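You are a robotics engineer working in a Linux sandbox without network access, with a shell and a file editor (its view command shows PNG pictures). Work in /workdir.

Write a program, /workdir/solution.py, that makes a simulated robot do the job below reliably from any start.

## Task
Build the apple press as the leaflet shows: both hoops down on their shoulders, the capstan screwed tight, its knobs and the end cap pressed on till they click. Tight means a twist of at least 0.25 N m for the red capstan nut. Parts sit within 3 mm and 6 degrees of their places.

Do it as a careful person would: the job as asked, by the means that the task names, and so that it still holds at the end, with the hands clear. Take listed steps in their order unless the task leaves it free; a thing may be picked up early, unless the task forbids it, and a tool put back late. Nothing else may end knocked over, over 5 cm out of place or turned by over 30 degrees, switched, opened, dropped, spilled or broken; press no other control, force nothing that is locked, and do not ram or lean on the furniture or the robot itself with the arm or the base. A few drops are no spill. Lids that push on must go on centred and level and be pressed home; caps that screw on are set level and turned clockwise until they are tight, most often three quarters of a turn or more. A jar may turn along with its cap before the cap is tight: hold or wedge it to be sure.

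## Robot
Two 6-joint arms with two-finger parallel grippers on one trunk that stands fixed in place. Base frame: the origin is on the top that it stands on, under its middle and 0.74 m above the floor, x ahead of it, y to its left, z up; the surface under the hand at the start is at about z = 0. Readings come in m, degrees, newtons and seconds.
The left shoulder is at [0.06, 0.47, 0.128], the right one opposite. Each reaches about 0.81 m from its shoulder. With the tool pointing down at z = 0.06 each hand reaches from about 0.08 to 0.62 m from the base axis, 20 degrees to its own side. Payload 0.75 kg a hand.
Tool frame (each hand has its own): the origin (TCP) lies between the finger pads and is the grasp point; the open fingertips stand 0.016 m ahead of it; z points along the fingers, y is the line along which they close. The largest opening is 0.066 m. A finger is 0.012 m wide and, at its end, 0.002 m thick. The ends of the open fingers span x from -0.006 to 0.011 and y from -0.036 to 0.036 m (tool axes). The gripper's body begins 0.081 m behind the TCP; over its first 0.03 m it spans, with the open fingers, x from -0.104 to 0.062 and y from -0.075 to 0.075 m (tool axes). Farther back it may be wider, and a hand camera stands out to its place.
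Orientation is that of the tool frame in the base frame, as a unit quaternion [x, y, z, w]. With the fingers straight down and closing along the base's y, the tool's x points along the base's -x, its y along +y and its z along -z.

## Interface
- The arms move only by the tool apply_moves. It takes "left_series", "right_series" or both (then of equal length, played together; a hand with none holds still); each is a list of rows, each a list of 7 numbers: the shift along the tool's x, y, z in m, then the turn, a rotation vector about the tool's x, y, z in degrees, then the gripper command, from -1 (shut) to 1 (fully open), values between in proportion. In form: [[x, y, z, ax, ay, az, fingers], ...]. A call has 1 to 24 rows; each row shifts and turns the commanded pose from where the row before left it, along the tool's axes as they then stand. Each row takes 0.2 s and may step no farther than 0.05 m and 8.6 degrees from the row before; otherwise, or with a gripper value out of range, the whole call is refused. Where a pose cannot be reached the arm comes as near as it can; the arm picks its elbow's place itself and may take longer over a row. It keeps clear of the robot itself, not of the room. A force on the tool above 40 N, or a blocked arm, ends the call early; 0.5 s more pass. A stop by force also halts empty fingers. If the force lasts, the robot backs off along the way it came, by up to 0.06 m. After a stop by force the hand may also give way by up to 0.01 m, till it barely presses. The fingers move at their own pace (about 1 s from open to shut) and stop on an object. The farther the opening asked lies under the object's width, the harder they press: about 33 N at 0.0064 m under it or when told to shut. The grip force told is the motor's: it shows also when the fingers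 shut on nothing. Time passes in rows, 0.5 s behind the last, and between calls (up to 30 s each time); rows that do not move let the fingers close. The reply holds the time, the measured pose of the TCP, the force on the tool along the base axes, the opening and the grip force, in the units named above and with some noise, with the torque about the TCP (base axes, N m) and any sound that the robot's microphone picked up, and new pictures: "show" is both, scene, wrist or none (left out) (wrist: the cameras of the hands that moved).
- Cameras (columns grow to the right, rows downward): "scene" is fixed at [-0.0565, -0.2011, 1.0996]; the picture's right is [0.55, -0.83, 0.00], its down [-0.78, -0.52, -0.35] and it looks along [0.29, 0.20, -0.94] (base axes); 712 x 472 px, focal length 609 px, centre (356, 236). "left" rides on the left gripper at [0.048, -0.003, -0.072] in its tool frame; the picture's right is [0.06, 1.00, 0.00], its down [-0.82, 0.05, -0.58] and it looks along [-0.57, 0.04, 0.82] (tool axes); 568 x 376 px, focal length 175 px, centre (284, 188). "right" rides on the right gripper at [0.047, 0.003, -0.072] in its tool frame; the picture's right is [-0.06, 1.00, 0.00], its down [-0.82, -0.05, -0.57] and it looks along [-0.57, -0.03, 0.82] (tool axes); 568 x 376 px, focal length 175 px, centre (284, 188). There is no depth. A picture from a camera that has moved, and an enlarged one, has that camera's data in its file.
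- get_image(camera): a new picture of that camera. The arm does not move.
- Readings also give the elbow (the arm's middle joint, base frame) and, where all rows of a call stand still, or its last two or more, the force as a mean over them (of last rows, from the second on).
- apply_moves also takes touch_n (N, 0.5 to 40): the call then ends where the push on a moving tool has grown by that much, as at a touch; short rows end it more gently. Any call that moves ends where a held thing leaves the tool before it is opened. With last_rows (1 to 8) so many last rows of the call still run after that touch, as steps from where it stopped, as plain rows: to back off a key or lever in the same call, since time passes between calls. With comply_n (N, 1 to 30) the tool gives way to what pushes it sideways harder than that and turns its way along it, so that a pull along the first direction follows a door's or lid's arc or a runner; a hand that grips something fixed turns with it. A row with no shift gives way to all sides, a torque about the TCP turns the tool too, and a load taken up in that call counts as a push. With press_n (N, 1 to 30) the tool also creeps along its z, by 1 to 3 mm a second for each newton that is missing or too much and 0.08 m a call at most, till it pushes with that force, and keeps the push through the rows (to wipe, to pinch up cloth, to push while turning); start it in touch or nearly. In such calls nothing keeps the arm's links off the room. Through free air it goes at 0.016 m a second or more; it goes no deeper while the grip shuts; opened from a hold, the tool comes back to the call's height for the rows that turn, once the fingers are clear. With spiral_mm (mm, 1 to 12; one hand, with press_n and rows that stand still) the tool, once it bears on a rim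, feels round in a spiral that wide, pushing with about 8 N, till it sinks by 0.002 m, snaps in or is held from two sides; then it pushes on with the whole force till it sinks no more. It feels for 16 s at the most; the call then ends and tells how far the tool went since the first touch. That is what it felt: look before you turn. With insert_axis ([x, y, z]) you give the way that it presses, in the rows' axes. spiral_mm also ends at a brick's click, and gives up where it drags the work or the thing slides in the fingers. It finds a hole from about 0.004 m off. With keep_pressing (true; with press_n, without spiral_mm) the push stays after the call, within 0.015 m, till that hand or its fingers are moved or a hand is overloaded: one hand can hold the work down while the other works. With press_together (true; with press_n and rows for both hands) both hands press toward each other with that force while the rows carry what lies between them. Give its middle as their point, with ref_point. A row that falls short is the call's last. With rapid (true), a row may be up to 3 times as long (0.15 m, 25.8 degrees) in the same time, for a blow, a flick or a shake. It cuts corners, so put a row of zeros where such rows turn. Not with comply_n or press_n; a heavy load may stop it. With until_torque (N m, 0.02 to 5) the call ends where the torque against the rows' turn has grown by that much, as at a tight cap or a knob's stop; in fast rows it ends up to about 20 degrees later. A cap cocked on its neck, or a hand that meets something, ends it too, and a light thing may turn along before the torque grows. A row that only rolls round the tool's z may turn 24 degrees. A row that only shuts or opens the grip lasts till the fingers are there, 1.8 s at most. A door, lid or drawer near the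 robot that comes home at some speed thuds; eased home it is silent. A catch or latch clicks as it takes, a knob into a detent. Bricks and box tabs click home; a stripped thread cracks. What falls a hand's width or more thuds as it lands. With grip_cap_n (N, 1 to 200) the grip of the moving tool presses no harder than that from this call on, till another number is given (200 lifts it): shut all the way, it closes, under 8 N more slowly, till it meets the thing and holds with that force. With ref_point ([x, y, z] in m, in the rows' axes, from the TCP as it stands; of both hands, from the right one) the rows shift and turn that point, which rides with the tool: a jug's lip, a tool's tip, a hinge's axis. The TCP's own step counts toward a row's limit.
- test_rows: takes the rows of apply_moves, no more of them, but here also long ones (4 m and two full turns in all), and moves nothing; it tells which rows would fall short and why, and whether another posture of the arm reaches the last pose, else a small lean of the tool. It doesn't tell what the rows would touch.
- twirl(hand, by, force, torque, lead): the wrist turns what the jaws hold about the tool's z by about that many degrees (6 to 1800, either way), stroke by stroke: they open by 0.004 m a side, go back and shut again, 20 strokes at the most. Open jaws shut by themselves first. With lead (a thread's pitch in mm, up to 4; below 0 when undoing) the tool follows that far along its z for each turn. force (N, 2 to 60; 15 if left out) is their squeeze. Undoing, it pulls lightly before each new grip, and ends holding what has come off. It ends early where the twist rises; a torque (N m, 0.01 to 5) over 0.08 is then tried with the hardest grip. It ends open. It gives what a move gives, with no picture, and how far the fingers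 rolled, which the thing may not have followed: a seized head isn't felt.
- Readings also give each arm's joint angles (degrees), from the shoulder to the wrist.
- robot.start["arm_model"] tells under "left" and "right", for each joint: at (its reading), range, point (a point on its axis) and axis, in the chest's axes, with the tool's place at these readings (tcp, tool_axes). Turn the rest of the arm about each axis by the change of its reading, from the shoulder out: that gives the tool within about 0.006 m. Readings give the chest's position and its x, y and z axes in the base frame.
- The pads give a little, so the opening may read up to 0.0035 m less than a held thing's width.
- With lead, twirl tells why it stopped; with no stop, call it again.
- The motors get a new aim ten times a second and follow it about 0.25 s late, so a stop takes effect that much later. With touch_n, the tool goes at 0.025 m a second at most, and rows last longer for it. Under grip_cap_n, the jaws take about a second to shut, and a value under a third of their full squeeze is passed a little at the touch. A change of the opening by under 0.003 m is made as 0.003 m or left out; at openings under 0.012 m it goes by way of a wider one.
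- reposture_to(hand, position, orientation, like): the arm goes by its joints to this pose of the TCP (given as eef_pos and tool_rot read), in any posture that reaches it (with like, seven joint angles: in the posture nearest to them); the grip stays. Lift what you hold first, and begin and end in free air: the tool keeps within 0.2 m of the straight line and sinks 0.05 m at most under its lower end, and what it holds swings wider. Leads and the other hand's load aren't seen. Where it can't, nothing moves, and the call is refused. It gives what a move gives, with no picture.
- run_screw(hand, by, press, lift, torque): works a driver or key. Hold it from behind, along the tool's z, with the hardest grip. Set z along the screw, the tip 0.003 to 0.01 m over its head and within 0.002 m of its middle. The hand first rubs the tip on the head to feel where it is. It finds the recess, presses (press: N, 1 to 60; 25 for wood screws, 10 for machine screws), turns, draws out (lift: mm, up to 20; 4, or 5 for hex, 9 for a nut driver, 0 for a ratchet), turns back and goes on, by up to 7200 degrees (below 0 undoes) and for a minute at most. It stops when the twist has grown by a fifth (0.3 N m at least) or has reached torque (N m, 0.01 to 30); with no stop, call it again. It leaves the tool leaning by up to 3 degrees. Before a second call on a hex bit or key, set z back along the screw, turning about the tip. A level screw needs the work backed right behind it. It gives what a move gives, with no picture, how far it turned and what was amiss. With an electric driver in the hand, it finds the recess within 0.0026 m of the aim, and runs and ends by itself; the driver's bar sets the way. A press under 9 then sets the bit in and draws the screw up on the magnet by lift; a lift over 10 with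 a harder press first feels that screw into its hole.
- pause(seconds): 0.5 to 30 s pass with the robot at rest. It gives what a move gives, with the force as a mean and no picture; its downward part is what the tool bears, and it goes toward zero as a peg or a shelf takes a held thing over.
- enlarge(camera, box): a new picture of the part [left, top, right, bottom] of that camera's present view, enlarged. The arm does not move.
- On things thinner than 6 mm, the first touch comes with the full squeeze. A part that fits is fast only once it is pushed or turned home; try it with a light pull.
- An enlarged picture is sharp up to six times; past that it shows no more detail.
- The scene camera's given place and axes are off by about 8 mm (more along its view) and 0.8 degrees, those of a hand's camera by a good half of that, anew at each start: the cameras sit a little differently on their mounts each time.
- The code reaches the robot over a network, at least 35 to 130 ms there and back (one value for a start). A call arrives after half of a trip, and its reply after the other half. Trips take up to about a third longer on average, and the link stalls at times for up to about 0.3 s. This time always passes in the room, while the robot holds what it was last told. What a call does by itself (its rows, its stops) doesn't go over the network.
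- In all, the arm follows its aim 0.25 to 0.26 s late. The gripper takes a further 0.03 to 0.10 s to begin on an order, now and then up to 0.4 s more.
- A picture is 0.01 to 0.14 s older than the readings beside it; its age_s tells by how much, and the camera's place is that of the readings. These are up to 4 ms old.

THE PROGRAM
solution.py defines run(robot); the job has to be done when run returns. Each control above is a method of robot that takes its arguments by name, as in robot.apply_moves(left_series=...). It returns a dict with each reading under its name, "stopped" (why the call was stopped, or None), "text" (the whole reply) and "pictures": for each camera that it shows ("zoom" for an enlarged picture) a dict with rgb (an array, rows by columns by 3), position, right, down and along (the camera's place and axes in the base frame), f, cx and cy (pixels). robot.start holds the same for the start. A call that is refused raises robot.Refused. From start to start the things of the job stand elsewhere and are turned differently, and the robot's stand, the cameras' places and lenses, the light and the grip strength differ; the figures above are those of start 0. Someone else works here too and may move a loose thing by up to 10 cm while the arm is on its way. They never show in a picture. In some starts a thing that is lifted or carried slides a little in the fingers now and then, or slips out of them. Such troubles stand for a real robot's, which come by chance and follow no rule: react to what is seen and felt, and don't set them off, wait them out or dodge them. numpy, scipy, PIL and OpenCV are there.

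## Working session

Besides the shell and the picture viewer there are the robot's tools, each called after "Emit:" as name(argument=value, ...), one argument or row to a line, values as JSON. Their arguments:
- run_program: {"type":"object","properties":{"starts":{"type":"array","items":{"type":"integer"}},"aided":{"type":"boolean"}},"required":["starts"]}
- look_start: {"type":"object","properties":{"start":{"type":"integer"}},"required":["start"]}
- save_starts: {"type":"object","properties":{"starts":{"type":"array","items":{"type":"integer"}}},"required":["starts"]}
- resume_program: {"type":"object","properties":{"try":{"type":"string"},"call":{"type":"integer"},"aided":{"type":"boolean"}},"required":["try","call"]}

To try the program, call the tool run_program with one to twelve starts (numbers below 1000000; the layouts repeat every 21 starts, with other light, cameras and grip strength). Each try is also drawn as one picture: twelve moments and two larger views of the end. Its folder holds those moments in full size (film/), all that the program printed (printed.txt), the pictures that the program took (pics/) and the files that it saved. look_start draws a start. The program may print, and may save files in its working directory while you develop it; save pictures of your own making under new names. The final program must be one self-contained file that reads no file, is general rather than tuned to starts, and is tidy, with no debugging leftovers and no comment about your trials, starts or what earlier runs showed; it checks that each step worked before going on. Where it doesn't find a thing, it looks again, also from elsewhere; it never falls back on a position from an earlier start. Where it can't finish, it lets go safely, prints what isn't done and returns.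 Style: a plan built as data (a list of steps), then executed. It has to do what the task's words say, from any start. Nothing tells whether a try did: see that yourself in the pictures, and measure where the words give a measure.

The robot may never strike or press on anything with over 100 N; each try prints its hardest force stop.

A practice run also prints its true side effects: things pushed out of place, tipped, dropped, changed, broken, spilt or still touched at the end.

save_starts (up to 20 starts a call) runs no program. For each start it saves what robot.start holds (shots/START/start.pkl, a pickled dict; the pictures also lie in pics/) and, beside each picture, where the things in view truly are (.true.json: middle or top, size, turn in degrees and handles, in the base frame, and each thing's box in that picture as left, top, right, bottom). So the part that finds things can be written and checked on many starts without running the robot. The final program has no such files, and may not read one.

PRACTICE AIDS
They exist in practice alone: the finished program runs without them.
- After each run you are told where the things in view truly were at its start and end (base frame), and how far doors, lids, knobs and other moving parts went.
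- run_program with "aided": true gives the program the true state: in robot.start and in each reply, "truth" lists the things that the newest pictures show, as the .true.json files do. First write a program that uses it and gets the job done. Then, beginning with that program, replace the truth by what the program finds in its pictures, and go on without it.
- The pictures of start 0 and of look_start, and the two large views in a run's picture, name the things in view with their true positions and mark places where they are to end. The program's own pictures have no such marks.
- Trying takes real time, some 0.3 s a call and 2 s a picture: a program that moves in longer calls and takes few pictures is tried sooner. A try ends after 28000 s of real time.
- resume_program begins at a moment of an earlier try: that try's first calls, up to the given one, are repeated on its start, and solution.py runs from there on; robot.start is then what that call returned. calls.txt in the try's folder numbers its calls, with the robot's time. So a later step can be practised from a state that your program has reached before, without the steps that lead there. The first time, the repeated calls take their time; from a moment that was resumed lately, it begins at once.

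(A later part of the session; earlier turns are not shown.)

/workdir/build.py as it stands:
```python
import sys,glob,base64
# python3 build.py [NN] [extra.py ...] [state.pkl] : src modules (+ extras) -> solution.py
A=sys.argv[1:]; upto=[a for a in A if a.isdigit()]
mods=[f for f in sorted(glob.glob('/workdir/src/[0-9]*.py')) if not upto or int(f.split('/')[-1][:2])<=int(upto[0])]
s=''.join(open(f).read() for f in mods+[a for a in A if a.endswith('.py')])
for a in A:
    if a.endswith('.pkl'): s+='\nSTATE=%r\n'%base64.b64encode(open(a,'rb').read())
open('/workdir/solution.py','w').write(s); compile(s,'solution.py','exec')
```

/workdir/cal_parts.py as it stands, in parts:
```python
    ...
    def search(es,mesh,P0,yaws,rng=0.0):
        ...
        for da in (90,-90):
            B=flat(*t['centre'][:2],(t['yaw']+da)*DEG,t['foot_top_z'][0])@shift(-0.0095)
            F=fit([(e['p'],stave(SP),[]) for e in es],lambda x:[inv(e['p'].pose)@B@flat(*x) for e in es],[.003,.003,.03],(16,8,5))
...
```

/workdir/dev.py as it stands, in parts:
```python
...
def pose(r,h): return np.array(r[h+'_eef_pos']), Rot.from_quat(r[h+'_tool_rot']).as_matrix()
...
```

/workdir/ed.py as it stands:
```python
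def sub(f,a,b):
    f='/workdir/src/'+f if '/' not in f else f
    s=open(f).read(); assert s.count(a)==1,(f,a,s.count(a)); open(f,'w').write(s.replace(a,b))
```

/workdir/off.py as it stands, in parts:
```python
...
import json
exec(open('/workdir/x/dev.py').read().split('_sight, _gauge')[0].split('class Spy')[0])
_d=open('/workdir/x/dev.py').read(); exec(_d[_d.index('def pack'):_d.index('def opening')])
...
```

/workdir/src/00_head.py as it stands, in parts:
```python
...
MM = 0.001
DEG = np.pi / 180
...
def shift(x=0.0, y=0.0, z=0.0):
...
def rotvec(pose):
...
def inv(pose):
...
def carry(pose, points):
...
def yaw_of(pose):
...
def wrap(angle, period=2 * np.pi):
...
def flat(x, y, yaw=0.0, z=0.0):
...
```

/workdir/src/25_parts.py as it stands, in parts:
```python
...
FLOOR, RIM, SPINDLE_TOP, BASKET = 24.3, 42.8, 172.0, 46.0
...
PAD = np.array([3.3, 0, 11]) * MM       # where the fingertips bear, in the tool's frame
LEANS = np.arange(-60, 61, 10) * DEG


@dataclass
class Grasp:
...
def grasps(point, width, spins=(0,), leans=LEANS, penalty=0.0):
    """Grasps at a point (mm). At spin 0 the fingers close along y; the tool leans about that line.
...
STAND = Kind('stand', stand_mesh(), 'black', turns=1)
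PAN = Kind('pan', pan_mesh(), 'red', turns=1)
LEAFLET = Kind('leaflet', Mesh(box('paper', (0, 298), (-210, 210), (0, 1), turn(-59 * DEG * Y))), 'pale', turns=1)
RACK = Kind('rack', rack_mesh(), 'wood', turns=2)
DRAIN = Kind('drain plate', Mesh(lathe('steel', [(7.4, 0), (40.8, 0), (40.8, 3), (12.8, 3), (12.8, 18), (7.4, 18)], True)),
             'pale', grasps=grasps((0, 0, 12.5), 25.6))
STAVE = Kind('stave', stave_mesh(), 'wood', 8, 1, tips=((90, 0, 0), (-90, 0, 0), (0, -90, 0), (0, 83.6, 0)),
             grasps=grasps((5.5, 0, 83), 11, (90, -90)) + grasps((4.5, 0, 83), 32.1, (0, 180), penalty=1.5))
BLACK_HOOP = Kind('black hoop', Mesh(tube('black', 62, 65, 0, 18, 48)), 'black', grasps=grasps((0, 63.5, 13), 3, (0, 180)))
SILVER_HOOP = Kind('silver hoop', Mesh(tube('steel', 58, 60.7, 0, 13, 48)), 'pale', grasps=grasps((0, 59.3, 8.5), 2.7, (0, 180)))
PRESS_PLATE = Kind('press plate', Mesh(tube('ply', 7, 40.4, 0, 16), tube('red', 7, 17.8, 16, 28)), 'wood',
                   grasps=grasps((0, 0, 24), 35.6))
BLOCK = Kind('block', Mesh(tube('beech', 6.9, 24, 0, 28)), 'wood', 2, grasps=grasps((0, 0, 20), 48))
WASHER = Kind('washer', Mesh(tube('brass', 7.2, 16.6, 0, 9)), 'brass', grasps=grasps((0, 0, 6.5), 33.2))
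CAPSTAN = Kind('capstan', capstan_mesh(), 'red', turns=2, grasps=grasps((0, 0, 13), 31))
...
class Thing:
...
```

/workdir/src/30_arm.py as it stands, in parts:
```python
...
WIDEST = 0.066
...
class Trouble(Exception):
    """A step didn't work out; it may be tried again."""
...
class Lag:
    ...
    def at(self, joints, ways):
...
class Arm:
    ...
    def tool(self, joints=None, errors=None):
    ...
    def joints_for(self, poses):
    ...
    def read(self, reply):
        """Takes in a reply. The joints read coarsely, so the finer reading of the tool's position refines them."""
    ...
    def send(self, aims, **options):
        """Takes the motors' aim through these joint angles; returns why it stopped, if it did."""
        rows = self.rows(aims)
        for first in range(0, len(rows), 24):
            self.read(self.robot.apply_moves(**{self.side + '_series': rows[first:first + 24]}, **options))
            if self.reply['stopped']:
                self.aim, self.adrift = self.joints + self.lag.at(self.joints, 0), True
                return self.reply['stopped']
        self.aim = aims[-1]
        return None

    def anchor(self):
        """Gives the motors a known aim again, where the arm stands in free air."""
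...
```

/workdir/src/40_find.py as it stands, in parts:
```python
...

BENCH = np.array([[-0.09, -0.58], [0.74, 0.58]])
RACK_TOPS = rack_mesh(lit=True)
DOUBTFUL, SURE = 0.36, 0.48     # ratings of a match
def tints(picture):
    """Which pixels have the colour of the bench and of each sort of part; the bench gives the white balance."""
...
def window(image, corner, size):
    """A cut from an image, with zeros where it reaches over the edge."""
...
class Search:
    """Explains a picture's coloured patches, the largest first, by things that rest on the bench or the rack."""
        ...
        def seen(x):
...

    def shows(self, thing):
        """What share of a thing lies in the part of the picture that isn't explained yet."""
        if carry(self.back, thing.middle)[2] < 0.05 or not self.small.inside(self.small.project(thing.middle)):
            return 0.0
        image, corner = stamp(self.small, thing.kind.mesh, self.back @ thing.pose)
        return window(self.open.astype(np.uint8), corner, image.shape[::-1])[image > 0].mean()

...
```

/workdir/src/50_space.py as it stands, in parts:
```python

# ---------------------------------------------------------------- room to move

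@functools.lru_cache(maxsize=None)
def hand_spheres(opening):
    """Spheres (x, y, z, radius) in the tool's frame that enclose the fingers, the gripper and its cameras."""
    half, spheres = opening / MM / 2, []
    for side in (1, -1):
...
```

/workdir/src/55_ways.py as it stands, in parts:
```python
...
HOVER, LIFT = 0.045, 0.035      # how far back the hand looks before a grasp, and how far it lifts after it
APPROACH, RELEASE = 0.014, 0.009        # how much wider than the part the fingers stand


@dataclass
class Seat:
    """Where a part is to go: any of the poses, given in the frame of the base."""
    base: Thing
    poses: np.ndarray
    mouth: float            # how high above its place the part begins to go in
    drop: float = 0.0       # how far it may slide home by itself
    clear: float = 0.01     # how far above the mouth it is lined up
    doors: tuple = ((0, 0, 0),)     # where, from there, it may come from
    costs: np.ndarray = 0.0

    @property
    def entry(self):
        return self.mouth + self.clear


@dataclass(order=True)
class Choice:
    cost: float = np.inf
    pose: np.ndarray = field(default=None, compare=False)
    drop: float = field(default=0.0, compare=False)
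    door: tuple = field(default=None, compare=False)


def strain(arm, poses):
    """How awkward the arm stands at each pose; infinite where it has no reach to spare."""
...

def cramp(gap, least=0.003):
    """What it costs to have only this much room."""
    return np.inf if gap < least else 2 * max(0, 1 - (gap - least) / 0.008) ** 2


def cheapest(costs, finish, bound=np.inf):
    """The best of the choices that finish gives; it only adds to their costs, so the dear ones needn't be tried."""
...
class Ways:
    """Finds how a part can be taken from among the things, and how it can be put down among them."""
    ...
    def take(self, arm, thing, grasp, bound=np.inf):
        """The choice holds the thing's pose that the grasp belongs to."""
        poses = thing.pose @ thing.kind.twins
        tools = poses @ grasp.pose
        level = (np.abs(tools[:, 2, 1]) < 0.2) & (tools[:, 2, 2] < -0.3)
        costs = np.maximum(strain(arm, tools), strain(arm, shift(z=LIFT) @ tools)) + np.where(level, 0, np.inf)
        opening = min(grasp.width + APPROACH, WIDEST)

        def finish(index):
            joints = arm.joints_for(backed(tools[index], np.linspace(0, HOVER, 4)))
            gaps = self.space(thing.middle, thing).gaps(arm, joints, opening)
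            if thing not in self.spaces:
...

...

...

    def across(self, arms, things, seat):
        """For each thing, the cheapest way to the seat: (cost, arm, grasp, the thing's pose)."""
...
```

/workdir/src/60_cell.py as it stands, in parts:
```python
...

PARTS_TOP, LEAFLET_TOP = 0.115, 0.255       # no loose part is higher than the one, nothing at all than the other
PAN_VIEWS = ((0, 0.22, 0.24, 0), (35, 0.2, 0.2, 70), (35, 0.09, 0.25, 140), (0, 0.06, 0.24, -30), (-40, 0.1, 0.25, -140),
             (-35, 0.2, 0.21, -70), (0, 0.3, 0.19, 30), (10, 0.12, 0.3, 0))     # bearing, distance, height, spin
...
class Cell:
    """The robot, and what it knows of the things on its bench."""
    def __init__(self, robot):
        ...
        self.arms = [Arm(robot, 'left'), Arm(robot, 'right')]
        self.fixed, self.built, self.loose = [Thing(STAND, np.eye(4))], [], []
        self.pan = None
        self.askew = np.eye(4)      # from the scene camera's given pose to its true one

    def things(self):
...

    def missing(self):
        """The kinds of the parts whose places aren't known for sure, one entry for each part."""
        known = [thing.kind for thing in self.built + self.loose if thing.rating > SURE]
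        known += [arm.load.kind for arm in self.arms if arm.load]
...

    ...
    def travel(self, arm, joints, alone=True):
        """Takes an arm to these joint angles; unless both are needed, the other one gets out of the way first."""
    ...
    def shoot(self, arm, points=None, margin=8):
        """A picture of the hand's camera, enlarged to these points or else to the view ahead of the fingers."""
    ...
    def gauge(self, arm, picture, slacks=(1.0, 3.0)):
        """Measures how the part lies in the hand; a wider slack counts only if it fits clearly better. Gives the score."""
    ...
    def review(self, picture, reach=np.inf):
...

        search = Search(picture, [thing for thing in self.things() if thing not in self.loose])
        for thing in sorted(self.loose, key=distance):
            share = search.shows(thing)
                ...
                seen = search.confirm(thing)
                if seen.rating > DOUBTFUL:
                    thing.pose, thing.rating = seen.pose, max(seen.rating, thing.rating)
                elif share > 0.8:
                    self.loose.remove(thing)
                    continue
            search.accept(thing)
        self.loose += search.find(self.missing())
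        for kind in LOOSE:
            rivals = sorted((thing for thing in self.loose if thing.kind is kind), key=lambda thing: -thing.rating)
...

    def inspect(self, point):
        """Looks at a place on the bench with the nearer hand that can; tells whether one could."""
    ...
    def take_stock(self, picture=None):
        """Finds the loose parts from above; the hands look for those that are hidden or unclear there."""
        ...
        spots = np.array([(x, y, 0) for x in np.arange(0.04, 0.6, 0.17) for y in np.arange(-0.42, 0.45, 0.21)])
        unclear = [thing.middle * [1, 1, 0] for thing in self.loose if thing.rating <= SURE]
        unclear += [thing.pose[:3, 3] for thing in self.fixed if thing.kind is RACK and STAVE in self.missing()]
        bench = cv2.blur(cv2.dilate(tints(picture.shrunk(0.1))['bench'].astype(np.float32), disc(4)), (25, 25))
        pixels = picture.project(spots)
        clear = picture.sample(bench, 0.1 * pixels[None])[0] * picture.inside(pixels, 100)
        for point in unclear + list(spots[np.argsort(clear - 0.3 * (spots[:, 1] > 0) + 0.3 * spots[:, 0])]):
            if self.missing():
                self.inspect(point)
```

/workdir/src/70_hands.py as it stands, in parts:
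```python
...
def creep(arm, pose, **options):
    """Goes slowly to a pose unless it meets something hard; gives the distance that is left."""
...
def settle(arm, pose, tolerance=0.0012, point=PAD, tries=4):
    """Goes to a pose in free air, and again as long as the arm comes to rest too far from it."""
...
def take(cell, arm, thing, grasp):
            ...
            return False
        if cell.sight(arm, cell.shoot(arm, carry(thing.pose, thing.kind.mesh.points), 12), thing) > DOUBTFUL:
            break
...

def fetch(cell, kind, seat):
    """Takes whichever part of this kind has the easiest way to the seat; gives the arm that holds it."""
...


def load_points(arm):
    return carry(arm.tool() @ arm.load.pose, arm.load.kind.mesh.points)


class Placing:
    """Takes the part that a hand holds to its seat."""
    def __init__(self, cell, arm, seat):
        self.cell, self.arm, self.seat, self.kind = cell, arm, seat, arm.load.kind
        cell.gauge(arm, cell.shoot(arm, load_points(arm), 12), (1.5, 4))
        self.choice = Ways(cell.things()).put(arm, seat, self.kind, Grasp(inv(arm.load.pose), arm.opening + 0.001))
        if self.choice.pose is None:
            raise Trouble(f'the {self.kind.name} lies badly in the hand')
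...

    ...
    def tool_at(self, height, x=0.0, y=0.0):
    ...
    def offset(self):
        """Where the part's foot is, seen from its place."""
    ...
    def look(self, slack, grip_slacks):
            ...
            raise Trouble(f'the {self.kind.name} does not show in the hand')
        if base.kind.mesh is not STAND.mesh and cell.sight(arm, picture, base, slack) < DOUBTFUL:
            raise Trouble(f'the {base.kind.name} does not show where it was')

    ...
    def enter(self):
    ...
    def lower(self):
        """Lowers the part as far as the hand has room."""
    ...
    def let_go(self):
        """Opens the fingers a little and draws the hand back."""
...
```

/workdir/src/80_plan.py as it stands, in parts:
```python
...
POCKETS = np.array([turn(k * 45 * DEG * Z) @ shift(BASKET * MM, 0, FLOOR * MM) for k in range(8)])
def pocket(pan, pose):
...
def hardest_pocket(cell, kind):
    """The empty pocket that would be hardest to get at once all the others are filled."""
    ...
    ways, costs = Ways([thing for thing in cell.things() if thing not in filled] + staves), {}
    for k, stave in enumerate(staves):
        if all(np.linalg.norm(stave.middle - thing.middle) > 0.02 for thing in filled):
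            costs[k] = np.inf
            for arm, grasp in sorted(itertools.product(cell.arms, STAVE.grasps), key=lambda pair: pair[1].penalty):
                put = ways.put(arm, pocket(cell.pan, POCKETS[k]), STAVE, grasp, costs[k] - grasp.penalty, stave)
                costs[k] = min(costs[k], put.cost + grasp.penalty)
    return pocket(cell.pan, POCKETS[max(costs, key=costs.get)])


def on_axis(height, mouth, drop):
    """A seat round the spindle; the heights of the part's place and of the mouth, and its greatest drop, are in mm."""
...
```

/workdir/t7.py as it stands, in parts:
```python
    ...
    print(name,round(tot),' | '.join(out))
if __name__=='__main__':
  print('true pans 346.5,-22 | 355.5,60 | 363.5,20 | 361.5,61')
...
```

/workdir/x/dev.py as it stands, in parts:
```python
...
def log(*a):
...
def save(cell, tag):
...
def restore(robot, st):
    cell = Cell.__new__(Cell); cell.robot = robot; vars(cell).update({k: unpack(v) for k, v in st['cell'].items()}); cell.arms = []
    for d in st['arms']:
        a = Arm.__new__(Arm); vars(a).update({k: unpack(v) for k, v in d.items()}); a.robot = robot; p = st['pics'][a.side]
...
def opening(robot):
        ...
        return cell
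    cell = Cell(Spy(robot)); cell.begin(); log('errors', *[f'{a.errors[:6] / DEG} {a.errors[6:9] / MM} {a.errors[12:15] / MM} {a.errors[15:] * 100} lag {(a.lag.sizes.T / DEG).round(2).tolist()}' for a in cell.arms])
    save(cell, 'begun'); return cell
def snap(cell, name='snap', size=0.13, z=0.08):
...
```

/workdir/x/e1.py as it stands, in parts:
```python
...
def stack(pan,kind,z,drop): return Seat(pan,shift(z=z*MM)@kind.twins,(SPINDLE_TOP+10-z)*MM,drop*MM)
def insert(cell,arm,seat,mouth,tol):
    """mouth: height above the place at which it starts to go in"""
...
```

```bash
cd /workdir && cat > /tmp/e.py <<'E'
import sys; sys.path.insert(0,'/workdir')
from ed import sub
s=open('/workdir/src/55_ways.py').read()
a=s.index('    def across(')
s=s[:a].rstrip()+'''


class Journey:
    """How one of some like parts gets to a seat: in one go, or by stops on the bench at which a hand takes it anew."""

    def __init__(self, things, arms, parts, seat):
        self.ways, self.parts, self.kind = Ways(things), parts, parts[0].kind
        self.holds = list(itertools.product(arms, self.kind.grasps))
        self.penalties = np.array([grasp.penalty for _, grasp in self.holds])
        but = parts[0] if len(parts) == 1 else None
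        self.direct = self.penalties + [self.ways.put(arm, seat, self.kind, grasp, but=but).cost for arm, grasp in self.holds]

    def pick(self, parts, onward):
        """The cheapest way to take one of the parts, given what the rest of the way costs with each hold."""
        def finish(index):
            best = Choice()
            for part in parts:
                best = min(best, replace(self.ways.take(self.holds[index][0], part, self.holds[index][1], best.cost), thing=part))
            return replace(best, cost=best.cost + onward[index], hold=self.holds[index])

        return cheapest(onward, finish)

    def first_pick(self):
        best = self.pick(self.parts, self.direct)
        return best if best.cost < RELAY + self.direct.min() + 2 else min(best, self.pick(self.parts, self.onward))

    @functools.cached_property
    def stops(self):
        """Poses of the part on free spots of the bench, and what each costs for want of room or of a firm stand."""
        spots = np.array([(x, y) for x in np.arange(0.06, 0.5, 0.015) for y in np.arange(-0.36, 0.37, 0.015)])
        points = np.vstack([carry(thing.pose, thing.kind.skin) for thing in self.ways.things])
        room = cKDTree(points[points[:, 2] < PARTS_TOP, :2]).query(spots)[0]
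        stops, costs, taken = [], [], np.zeros(len(spots), bool)
        for index in np.argsort(0.1 * np.abs(spots[:, 1]) - np.minimum(room, 0.1)):
            for rest in () if taken[index] else self.kind.rests:
                upright = rest[2, 2] > 0.9
                spare = room[index] - np.linalg.norm(carry(rest, self.kind.mesh.points)[:, :2], axis=1).max()
                for yaw in np.arange(0, 360 / self.kind.turns if upright else 360, 30) * DEG if spare > 0.015 else ():
                    stops.append(flat(*spots[index], yaw) @ rest)
                    costs.append(max(0, 2 - spare / 0.025) + 1.5 * (not upright))
            if not taken[index]:
                taken |= np.linalg.norm(spots - spots[index], axis=1) < 0.08
        return np.array(stops), np.array(costs)

    def at_stops(self, arm, grasp):
        """What it costs to have the part at each stop with this grasp, as far as the arm and the bench decide that."""
        stops, costs = self.stops
        tools = stops[:, None] @ self.kind.twins @ grasp.pose
        spheres = hand_spheres(round(min(grasp.width + APPROACH, WIDEST), 3))
        fits = handy(tools)
        fits[fits] = (tools[fits][:, 2, :3] @ spheres[:, :3].T + tools[fits][:, 2, 3:] - spheres[:, 3]).min(1) > 0.001
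        strains = np.full(fits.shape, np.inf)
        if fits.any():
            strains[fits] = np.maximum(strain(arm, tools[fits]), strain(arm, shift(z=LIFT) @ tools[fits]))
        return strains.min(1) + costs

    @functools.cached_property
    def table(self):
        return np.stack([self.at_stops(*hold) for hold in self.holds], 1)

    @functools.cached_property
    def onward(self):
        """What the way to the seat costs with each hold, by up to two stops."""
        costs = self.direct
        for _ in range(2):
            from_stops = (self.table + costs).min(1, keepdims=True)
            costs = np.minimum(costs, (self.table + from_stops).min(0) + RELAY + self.penalties)
        return costs

    def stop(self, arm, grasp, bench):
        """The best seat on the bench for the part as the hand now holds it."""
        def finish(index):
            seat = Seat(bench, self.stops[0][index] @ self.kind.twins, 0, clear=0.02)
            cost = self.ways.put(arm, seat, self.kind, grasp).cost + 2 * self.stops[1][index]
            if cost < np.inf:
                cost += self.pick([Thing(self.kind, self.stops[0][index])], self.onward).cost
            return Choice(cost, seat=seat)

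        costs = self.at_stops(arm, grasp) + (self.table + self.onward).min(1)
        costs[np.argsort(costs)[60:]] = np.inf
        return cheapest(costs, finish)
'''
open('/workdir/src/55_ways.py','w').write(s)
sub('55_ways.py','''@dataclass(order=True)
class Choice:
    cost: float = np.inf
    pose: np.ndarray = field(default=None, compare=False)
    drop: float = field(default=0.0, compare=False)
    door: tuple = field(default=None, compare=False)
''','''@dataclass
class Choice:
    """A way to take a part or to put it down, and what speaks against it."""
    cost: float = np.inf
    pose: np.ndarray = None
    drop: float = 0.0
    door: tuple = None
    thing: Thing = None
    hold: tuple = None
    seat: Seat = None

    def __lt__(self, other):
        return self.cost < other.cost
''')
sub('55_ways.py','''        level = (np.abs(tools[:, 2, 1]) < 0.2) & (tools[:, 2, 2] < -0.3)
        costs = np.maximum(strain(arm, tools), strain(arm, shift(z=LIFT) @ tools)) + np.where(level, 0, np.inf)
''','''        if not handy(tools).any():
            return Choice()
        costs = np.maximum(strain(arm, tools), strain(arm, shift(z=LIFT) @ tools)) + np.where(handy(tools), 0, np.inf)
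''')
sub('55_ways.py','''def cramp(gap''','''def handy(tools):
    """Whether the fingers point downward and close along a level line."""
    return (np.abs(tools[..., 2, 1]) < 0.2) & (tools[..., 2, 2] < -0.3)


def cramp(gap''')
sub('55_ways.py',"APPROACH, RELEASE = 0.014, 0.009        # how much wider than the part the fingers stand\n",
"APPROACH, RELEASE = 0.014, 0.009        # how much wider than the part the fingers stand\nRELAY = 6.0     # what it costs to put a part down on its way and take it anew\n")
sub('60_cell.py',"PARTS_TOP, LEAFLET_TOP = 0.115, 0.255       # no loose part is higher than the one, nothing at all than the other\n","")
sub('50_space.py',"# ---------------------------------------------------------------- room to move\n\n","# ---------------------------------------------------------------- room to move\n\nPARTS_TOP, LEAFLET_TOP = 0.115, 0.255       # no loose part is higher than the one, nothing at all than the other\n\n\n")
# review
sub('60_cell.py','''                if seen.rating > DOUBTFUL:
                    thing.pose, thing.rating = seen.pose, max(seen.rating, thing.rating)
                elif share > 0.8:
                    self.loose.remove(thing)
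                    continue
''','''                if seen.rating > DOUBTFUL:
                    thing.pose, thing.rating = seen.pose, max(seen.rating, thing.rating) + 0.08 * close
                elif share > 0.8 and (close or search.shows(thing, 'bench') > 0.5):
                    self.loose.remove(thing)
                    continue
                elif share > 0.8:
                    thing.rating = min(thing.rating, SURE)
''')
sub('60_cell.py',"        search = Search(picture, [thing for thing in self.things() if thing not in self.loose])\n",
"        search, close = Search(picture, [thing for thing in self.things() if thing not in self.loose]), reach < np.inf\n")
sub('40_find.py','''    def shows(self, thing):
        """What share of a thing lies in the part of the picture that isn't explained yet."""''','''    def shows(self, thing, tint=None):
        """What share of a thing lies in the part of the picture that isn't explained yet (and has this tint)."""''')
sub('40_find.py',"        return window(self.open.astype(np.uint8), corner,","        return window((self.open & self.tints.get(tint, True)).astype(np.uint8), corner,")
sub('60_cell.py','''    def missing(self):
        """The kinds of the parts whose places aren't known for sure, one entry for each part."""
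        known = [thing.kind for thing in self.built + self.loose if thing.rating > SURE]''','''    def missing(self, least=SURE):
        """The kinds of the parts whose places aren't known that surely, one entry for each part."""
        known = [thing.kind for thing in self.built + self.loose if thing.rating > least]''')
sub('60_cell.py','''        unclear = [thing.middle * [1, 1, 0] for thing in self.loose if thing.rating <= SURE]
        unclear += [thing.pose[:3, 3] for thing in self.fixed if thing.kind is RACK and STAVE in self.missing()]
''','''        for thing in [thing for thing in self.loose if thing.rating <= SURE]:
            if thing in self.loose and thing.rating <= SURE:
                self.inspect(thing.middle * [1, 1, 0])
        racks = [thing.pose[:3, 3] for thing in self.fixed if thing.kind is RACK and STAVE in self.missing(0)]
''')
sub('60_cell.py','''        for point in unclear + list(spots[np.argsort(clear - 0.3 * (spots[:, 1] > 0) + 0.3 * spots[:, 0])]):
            if self.missing():''','''        for point in racks + list(spots[np.argsort(clear - 0.3 * (spots[:, 1] > 0) + 0.3 * spots[:, 0])]):
            if self.missing(0):''')
sub('40_find.py',"[[-0.09, -0.58], [0.74, 0.58]]","[[-0.09, -0.55], [0.74, 0.57]]")
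s=open('/workdir/src/70_hands.py').read()
a=s.index('def fetch('); b=s.index('def load_points(')
s=s[:a]+'''def held(arm):
    """The grasp as it turned out."""
    return Grasp(inv(arm.load.pose), arm.opening + 0.001)


def fetch(cell, kind, seat):
    """Takes whichever part of this kind has the easiest way to the seat, anew if need be; gives the arm that holds it."""
    for _ in range(7):
        if not any(thing.kind is kind for thing in cell.loose):
            cell.take_stock()
        parts = [thing for thing in cell.loose if thing.kind is kind]
        journey = Journey(cell.things(), cell.arms, parts, seat) if parts else None
        pick = journey.first_pick() if parts else Choice()
        if pick.cost == np.inf:
            raise Trouble(f'no {kind.name} was found that a hand can bring')
        (arm, grasp), pick.thing.pose = pick.hold, pick.pose
        if take(cell, arm, pick.thing, grasp):
            cell.gauge(arm, cell.shoot(arm, load_points(arm), 12), (1.5, 4))
            journey.ways = Ways(cell.things())
            cost = journey.ways.put(arm, seat, kind, held(arm)).cost + grasp.penalty
            stop = journey.stop(arm, held(arm), cell.bench) if cost > RELAY + journey.direct.min() else Choice()
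            if cost < stop.cost + RELAY:
                return arm
            if stop.seat is None:
                raise Trouble(f'the {kind.name} lies badly in the hand')
            Placing(cell, arm, stop.seat).set_down()
    raise Trouble(f'the {kind.name} was never where it had been seen')


'''+s[b:]
open('/workdir/src/70_hands.py','w').write(s)
sub('70_hands.py','''        cell.gauge(arm, cell.shoot(arm, load_points(arm), 12), (1.5, 4))
        self.choice = Ways(cell.things()).put(arm, seat, self.kind, Grasp(inv(arm.load.pose), arm.opening + 0.001))
''','''        self.choice = Ways(cell.things()).put(arm, seat, self.kind, held(arm))
''')
sub('70_hands.py',"        if base.kind.mesh is not STAND.mesh and cell.sight","        if cell.sight")
open('/workdir/src/70_hands.py','a').write('''
    def set_down(self):
        """Stands the part on the bench."""
        cell, arm = self.cell, self.arm
        arm.nudge = np.eye(4)
        cell.travel(arm, arm.joints_for(shift(z=self.seat.entry) @ self.tool_at(0)))
        cell.gauge(arm, cell.shoot(arm, load_points(arm), 12))
        settle(arm, shift(z=0.008) @ self.tool_at(0), 0.002, tries=2)
        creep(arm, shift(z=-0.003) @ self.tool_at(0), free=False)
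        off = carry(arm.tool() @ arm.load.pose, self.foot) - carry(self.place, self.foot)
        self.let_go()
        cell.loose.append(Thing(self.kind, shift(*off[:2]) @ self.place))
''')
sub('60_cell.py',"        self.fixed, self.built, self.loose = [Thing(STAND, np.eye(4))], [], []\n","        self.bench = Thing(STAND, np.eye(4))\n        self.fixed, self.built, self.loose = [self.bench], [], []\n")
sub('25_parts.py',"grasps((4.5, 0, 83), 32.1, (0, 180), penalty=1.5))","grasps((4.5, 0, 83), 32.1, (0, 180), penalty=1.5)\n             + grasps((9, 0, 60), 32.1, (0, 180), STEEP, 2) + grasps((5, 0, 60), 32.1, (0, 180), STEEP, 2))")
sub('25_parts.py',"LEANS = np.arange(-60, 61, 10) * DEG\n","LEANS = np.arange(-60, 61, 10) * DEG\nSTEEP = np.radians([-70, -60, -50, 50, 60, 70])\n")
sub('80_plan.py','''            for arm, grasp in sorted(itertools.product(cell.arms, STAVE.grasps), key=lambda pair: pair[1].penalty):
                put = ways.put(arm, pocket(cell.pan, POCKETS[k]), STAVE, grasp, costs[k] - grasp.penalty, stave)
                costs[k] = min(costs[k], put.cost + grasp.penalty)
''','''            for arm, grasp in sorted(itertools.product(cell.arms, STAVE.grasps), key=lambda pair: pair[1].penalty):
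                extra = grasp.penalty + RELAY * far[arm]
                costs[k] = min(costs[k], extra + ways.put(arm, pocket(cell.pan, POCKETS[k]), STAVE, grasp, costs[k] - extra, stave).cost)
''')
sub('80_plan.py','''    for k, stave in enumerate(staves):''','''    waiting = [thing.middle for thing in cell.loose if thing.kind is STAVE] or [cell.pan.middle]
    far = {arm: np.mean(np.linalg.norm(waiting - arm.shoulder, axis=1) > 0.6) for arm in cell.arms}
    for k, stave in enumerate(staves):''')
E
python3 /tmp/e.py && python3 build.py && cat > t_ways.py <<'E'
from cal import *
import json,sys
class Rb:
    def __init__(s,st): s.start=st
def truth_things(s):
    T=json.load(open(f'shots/{s}/pics/000_scene.true.json')); T=T if isinstance(T,list) else T['things']
    names={'black':BLACK_HOOP,'brass':WASHER,'capstan':CAPSTAN,'beech':BLOCK,'silver':SILVER_HOOP,'drain':DRAIN,'wooden':PRESS_PLATE}
    out=[]
    for t in T:
        P=flat(*t['centre'][:2],(t['yaw']+90)*DEG,t['foot_top_z'][0])
        if 'pan' in t['name']: pan=Thing(PAN,P@shift(.0105))
        elif 'stave' in t['name']: out.append(Thing(STAVE,P@shift(-.0095) if t['tilt']<5 else P@STAVE.rests[1]))
        else: out+=[Thing(k,P) for n,k in names.items() if n in t['name']]
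    x,y=pan.pose[:2,3]
    return pan,[Thing(STAND,np.eye(4)),Thing(LEAFLET,flat(x+.215,y-.02))],out
def make(s):
    cell=Cell(Rb(pickle.load(open(f'shots/{s}/start.pkl','rb')))); cell.pan,cell.fixed,cell.loose=truth_things(s); return cell
def lean_of(g): return np.arctan2(g.pose[2,0],-g.pose[2,2])/DEG
def do(cell,kind,seat,tag):
    print(tag,end=':')
    for hop in range(4):
        parts=[t for t in cell.loose if t.kind is kind]
        if not parts: print('none',end=' | '); return
        t0=time.time(); J=Journey(cell.things(),cell.arms,parts,seat); p=J.first_pick()
        if p.cost==np.inf: print('FAIL',J.direct.min(),end=' | '); cell.loose.remove(parts[0]); break
        a,g=p.hold; cell.loose.remove(p.thing); J.ways=Ways(cell.things()); put=J.ways.put(a,seat,kind,g); cost=put.cost+g.penalty
        stop=J.stop(a,g,cell.bench) if cost>RELAY+J.direct.min() else Choice()
        print(f'{a.side[0]}{lean_of(g):.0f}w{g.width*1000:.0f} c{p.cost:.1f}'+(f' d{put.drop*1000:.0f}' if put.drop else ''),end='')
        if cost<stop.cost+RELAY: print(end=' | '); break
        if stop.seat is None: print('NOSTOP',end=' | '); break
        cell.loose.append(Thing(kind,stop.seat.poses[0])); print(f' >{(stop.seat.poses[0][:2,3]*1000).round()} {time.time()-t0:.0f}s> ',end='')
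    cell.built.append(Thing(kind,seat.base.pose@seat.poses[0]))
if __name__=='__main__':
  for s in map(int,sys.argv[1:]):
    cell=make(s); t0=time.time(); pan=cell.pan; print(s,pan.pose[:2,3],end=' ')
    st=lambda k,z,d: do(cell,k,on_axis(z,SPINDLE_TOP,d)(cell,k),k.name)
    st(DRAIN,25,90)
    for k in range(8):
        seat=hardest_pocket(cell,STAVE); do(cell,STAVE,seat,'%d'%(wrap(yaw_of(pan.pose@seat.poses[0]))/DEG))
    do(cell,BLACK_HOOP,Seat(pan,shift(z=.09)@BLACK_HOOP.twins,.082,0.02),'black'); cell.built[-1].pose[2,3]=.0553
    do(cell,SILVER_HOOP,Seat(pan,shift(z=.0973)@SILVER_HOOP.twins,.075,0.025),'silver')
    st(PRESS_PLATE,43,80); st(BLOCK,71,60); st(BLOCK,99,30); st(WASHER,127,30)
    print('%.0f s'%(time.time()-t0),flush=True)
E
(python3 t_ways.py 0 1 2 3 > o1.txt 2>&1 & python3 t_ways.py 4 5 6 7 > o2.txt 2>&1; wait); cat o1.txt o2.txt
```

```text
0 [ 0.346 -0.022] drain plate:r-10w26 c2.1 d56 | -89:l-40w11 c1.8 | -44:l-10w11 c6.7 >[ 60. 135.] 2s> r-30w11 c0.9 d8 | 135:l-30w11 c1.0 | 90:l-30w11 c1.0 d8 | 0:l-30w11 c0.9 | -179:l-30w11 c1.4 d8 | -134:l-30w11 c1.4 d8 | 45:l-10w11 c1.1 d8 | black:FAIL inf | silver:l-0w3 c1.9 d25 | press plate:r-10w36 c2.1 d32 | block:l-20w48 c1.0 d24 | block:l-20w48 c0.4 | washer:r-10w33 c1.0 d8 | 46 s
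1 [ 0.355 -0.04 ] drain plate:r-10w26 c2.1 d56 | -90:r-30w11 c1.0 | -45:r-30w11 c1.2 d8 | 135:r-30w11 c0.7 | 90:l-10w11 c1.1 d8 | 0:l-30w11 c1.0 | -180:l-30w11 c1.0 d8 | -135:l-30w11 c1.4 d8 | 45:FAIL 0.41386122237867484 | black:FAIL inf | silver:l-10w3 c2.0 d25 | press plate:r-10w36 c2.1 d32 | block:r-10w48 c1.0 d24 | block:l-30w48 c0.5 | washer:r-10w33 c1.0 d8 | 48 s
2 [0.355 0.06 ] drain plate:l-30w26 c2.1 d32 | -45:r-30w11 c0.8 | 135:r-30w11 c0.8 | 90:l-10w11 c1.2 d8 | -90:l-30w11 c0.9 | 0:l-30w11 c1.4 | -180:l-30w11 c1.1 d8 | -135:l-30w11 c1.1 d8 | 45:none | black:r-10w3 c6.5 >[  60. -165.] 6s> l-10w3 c0.4 | silver:l-10w3 c0.5 | press plate:r-30w36 c3.2 d48 | block:l-10w48 c0.9 d24 | block:r-30w48 c0.5 | washer:r-30w33 c1.7 d8 | 59 s
3 [0.363 0.021] drain plate:l-10w26 c2.1 d56 | -42:r-30w11 c0.8 | -87:r-30w11 c1.0 | 137:r-30w11 c0.7 | 93:l-10w11 c1.1 d8 | 2:l-30w11 c0.9 | -177:r-30w11 c0.8 | -132:l-30w11 c1.1 d8 | 47:l-30w11 c1.1 d8 | black:FAIL inf | silver:l-0w3 c1.8 d25 | press plate:r-20w36 c2.5 d40 | block:l-10w48 c0.9 d24 | block:l-30w48 c0.6 | washer:r-20w33 c1.4 d8 | 40 s
4 [0.355 0.01 ] drain plate:r-20w26 c2.3 d48 | -45:r-20w11 c1.2 d8 | -90:l-40w11 c1.4 | 135:r-30w11 c0.7 | 90:l-30w11 c1.2 d8 | 0:l-30w11 c1.4 | -180:r-30w11 c1.0 | -135:l-30w11 c1.1 d8 | 45:l-0w11 c2.1 d8 | black:FAIL inf | silver:l-0w3 c1.8 d25 | press plate:r-20w36 c2.6 d40 | block:r-20w48 c1.0 d24 | block:l-10w48 c0.4 | washer:l-10w33 c1.0 d8 | 41 s
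5 [0.361 0.061] drain plate:l-0w26 c2.0 d56 | -46:l-30w11 c1.0 | 134:l-30w11 c1.1 | 89:l-10w11 c1.1 d8 | -91:l-30w11 c1.3 | 0:l-30w11 c0.9 | 179:l-10w11 c1.5 d8 | -136:l-30w11 c1.6 d8 | 44:none | black:r-10w3 c6.5 >[  90. -150.] 5s> l-10w3 c0.4 | silver:l-10w3 c0.5 | press plate:l-30w36 c3.1 d48 | block:l-10w48 c0.9 d24 | block:l-10w48 c0.3 | washer:r-30w33 c1.6 d8 | 50 s
6 [ 0.256 -0.04 ] drain plate:r-0w26 c2.0 d56 | -90:r-30w11 c0.9 | -45:r-30w11 c1.0 d8 | 90:l-30w11 c0.9 | 135:l-30w11 c1.1 d8 | -135:l-30w11 c0.9 | 0:r-30w11 c1.0 d8 | 45:l-10w11 c1.1 d8 | -180:l-10w11 c1.2 d8 | black:FAIL inf | silver:l-0w3 c1.8 d25 | press plate:r-0w36 c1.9 d32 | block:l-10w48 c1.0 d24 | block:l-10w48 c0.4 | washer:r-0w33 c0.9 d8 | 67 s
7 [ 0.367 -0.041] drain plate:r-10w26 c2.1 d56 | -91:r-30w11 c0.9 | -46:r-30w11 c1.2 d8 | 134:l-30w11 c0.9 | 89:l-30w11 c1.1 d8 | 0:l-30w11 c1.0 | 179:l-20w11 c1.2 d8 | -136:l-30w11 c1.1 d8 | 44:l-30w11 c1.3 d8 | black:FAIL inf | silver:l-20w3 c2.1 d25 | press plate:r-10w36 c2.1 d32 | block:l-30w48 c1.2 d24 | block:r-30w48 c0.7 | washer:r-10w33 c1.0 d8 | 47 s
```

```bash
cd /workdir && cat > /tmp/e.py <<'E'
import sys; sys.path.insert(0,'/workdir')
from ed import sub
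sub('30_arm.py','''                self.aim, self.adrift = self.joints + self.lag.at(self.joints, 0), True
                return self.reply['stopped']
''','''                self.aim, self.adrift = self.joints + self.lag.at(self.joints, 0), True
                if self.load and 'left the tool' in self.reply['stopped']:
                    lost, self.load = self.load, None
                    raise Trouble(f'the {lost.kind.name} slipped out of the fingers')
                return self.reply['stopped']
''')
sub('/workdir/x/dev.py',"{a.errors[15:] * 100} lag","{a.errors[15:] / DEG} lag")
sub('/workdir/x/dev.py',"cell.arms = []\n    for d in","cell.arms = []; cell.bench = cell.fixed[0]\n    for d in")
E
python3 /tmp/e.py; cat > x/e5.py <<'E'

for _n in ('line_up','feel_in','lower'):
    def _w(f,n):
        def g(s,*a,**k):
            r=f(s,*a,**k); log(n,r,s.offset()/MM,'tilt',rotvec(inv(s.place)@s.arm.tool()@s.arm.load.pose)/DEG,'drop',s.choice.drop,s.choice.door); return r
        return g
    setattr(Placing,_n,_w(getattr(Placing,_n),_n))
def experiment(cell):
    for kind,where in ([(DRAIN,on_axis(25,SPINDLE_TOP,90))]+[(STAVE,hardest_pocket)]*8)[len(cell.built):]:
        for attempt in range(3):
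            try:
                seat=where(cell,kind); arm=fetch(cell,kind,seat); save(cell,'has '+kind.name)
                p=Placing(cell,arm,seat); p.enter(); p.lower(); p.let_go(); cell.built.append(Thing(kind,p.place)); snap(cell); save(cell,kind.name+' in'); break
            except Trouble as e:
                log('TROUBLE',e); print(e)
                if any(a.load for a in cell.arms): raise
                cell.take_stock()
        else: return
E
python3 build.py x/dev.py x/e5.py
```

```text
(no output)
```

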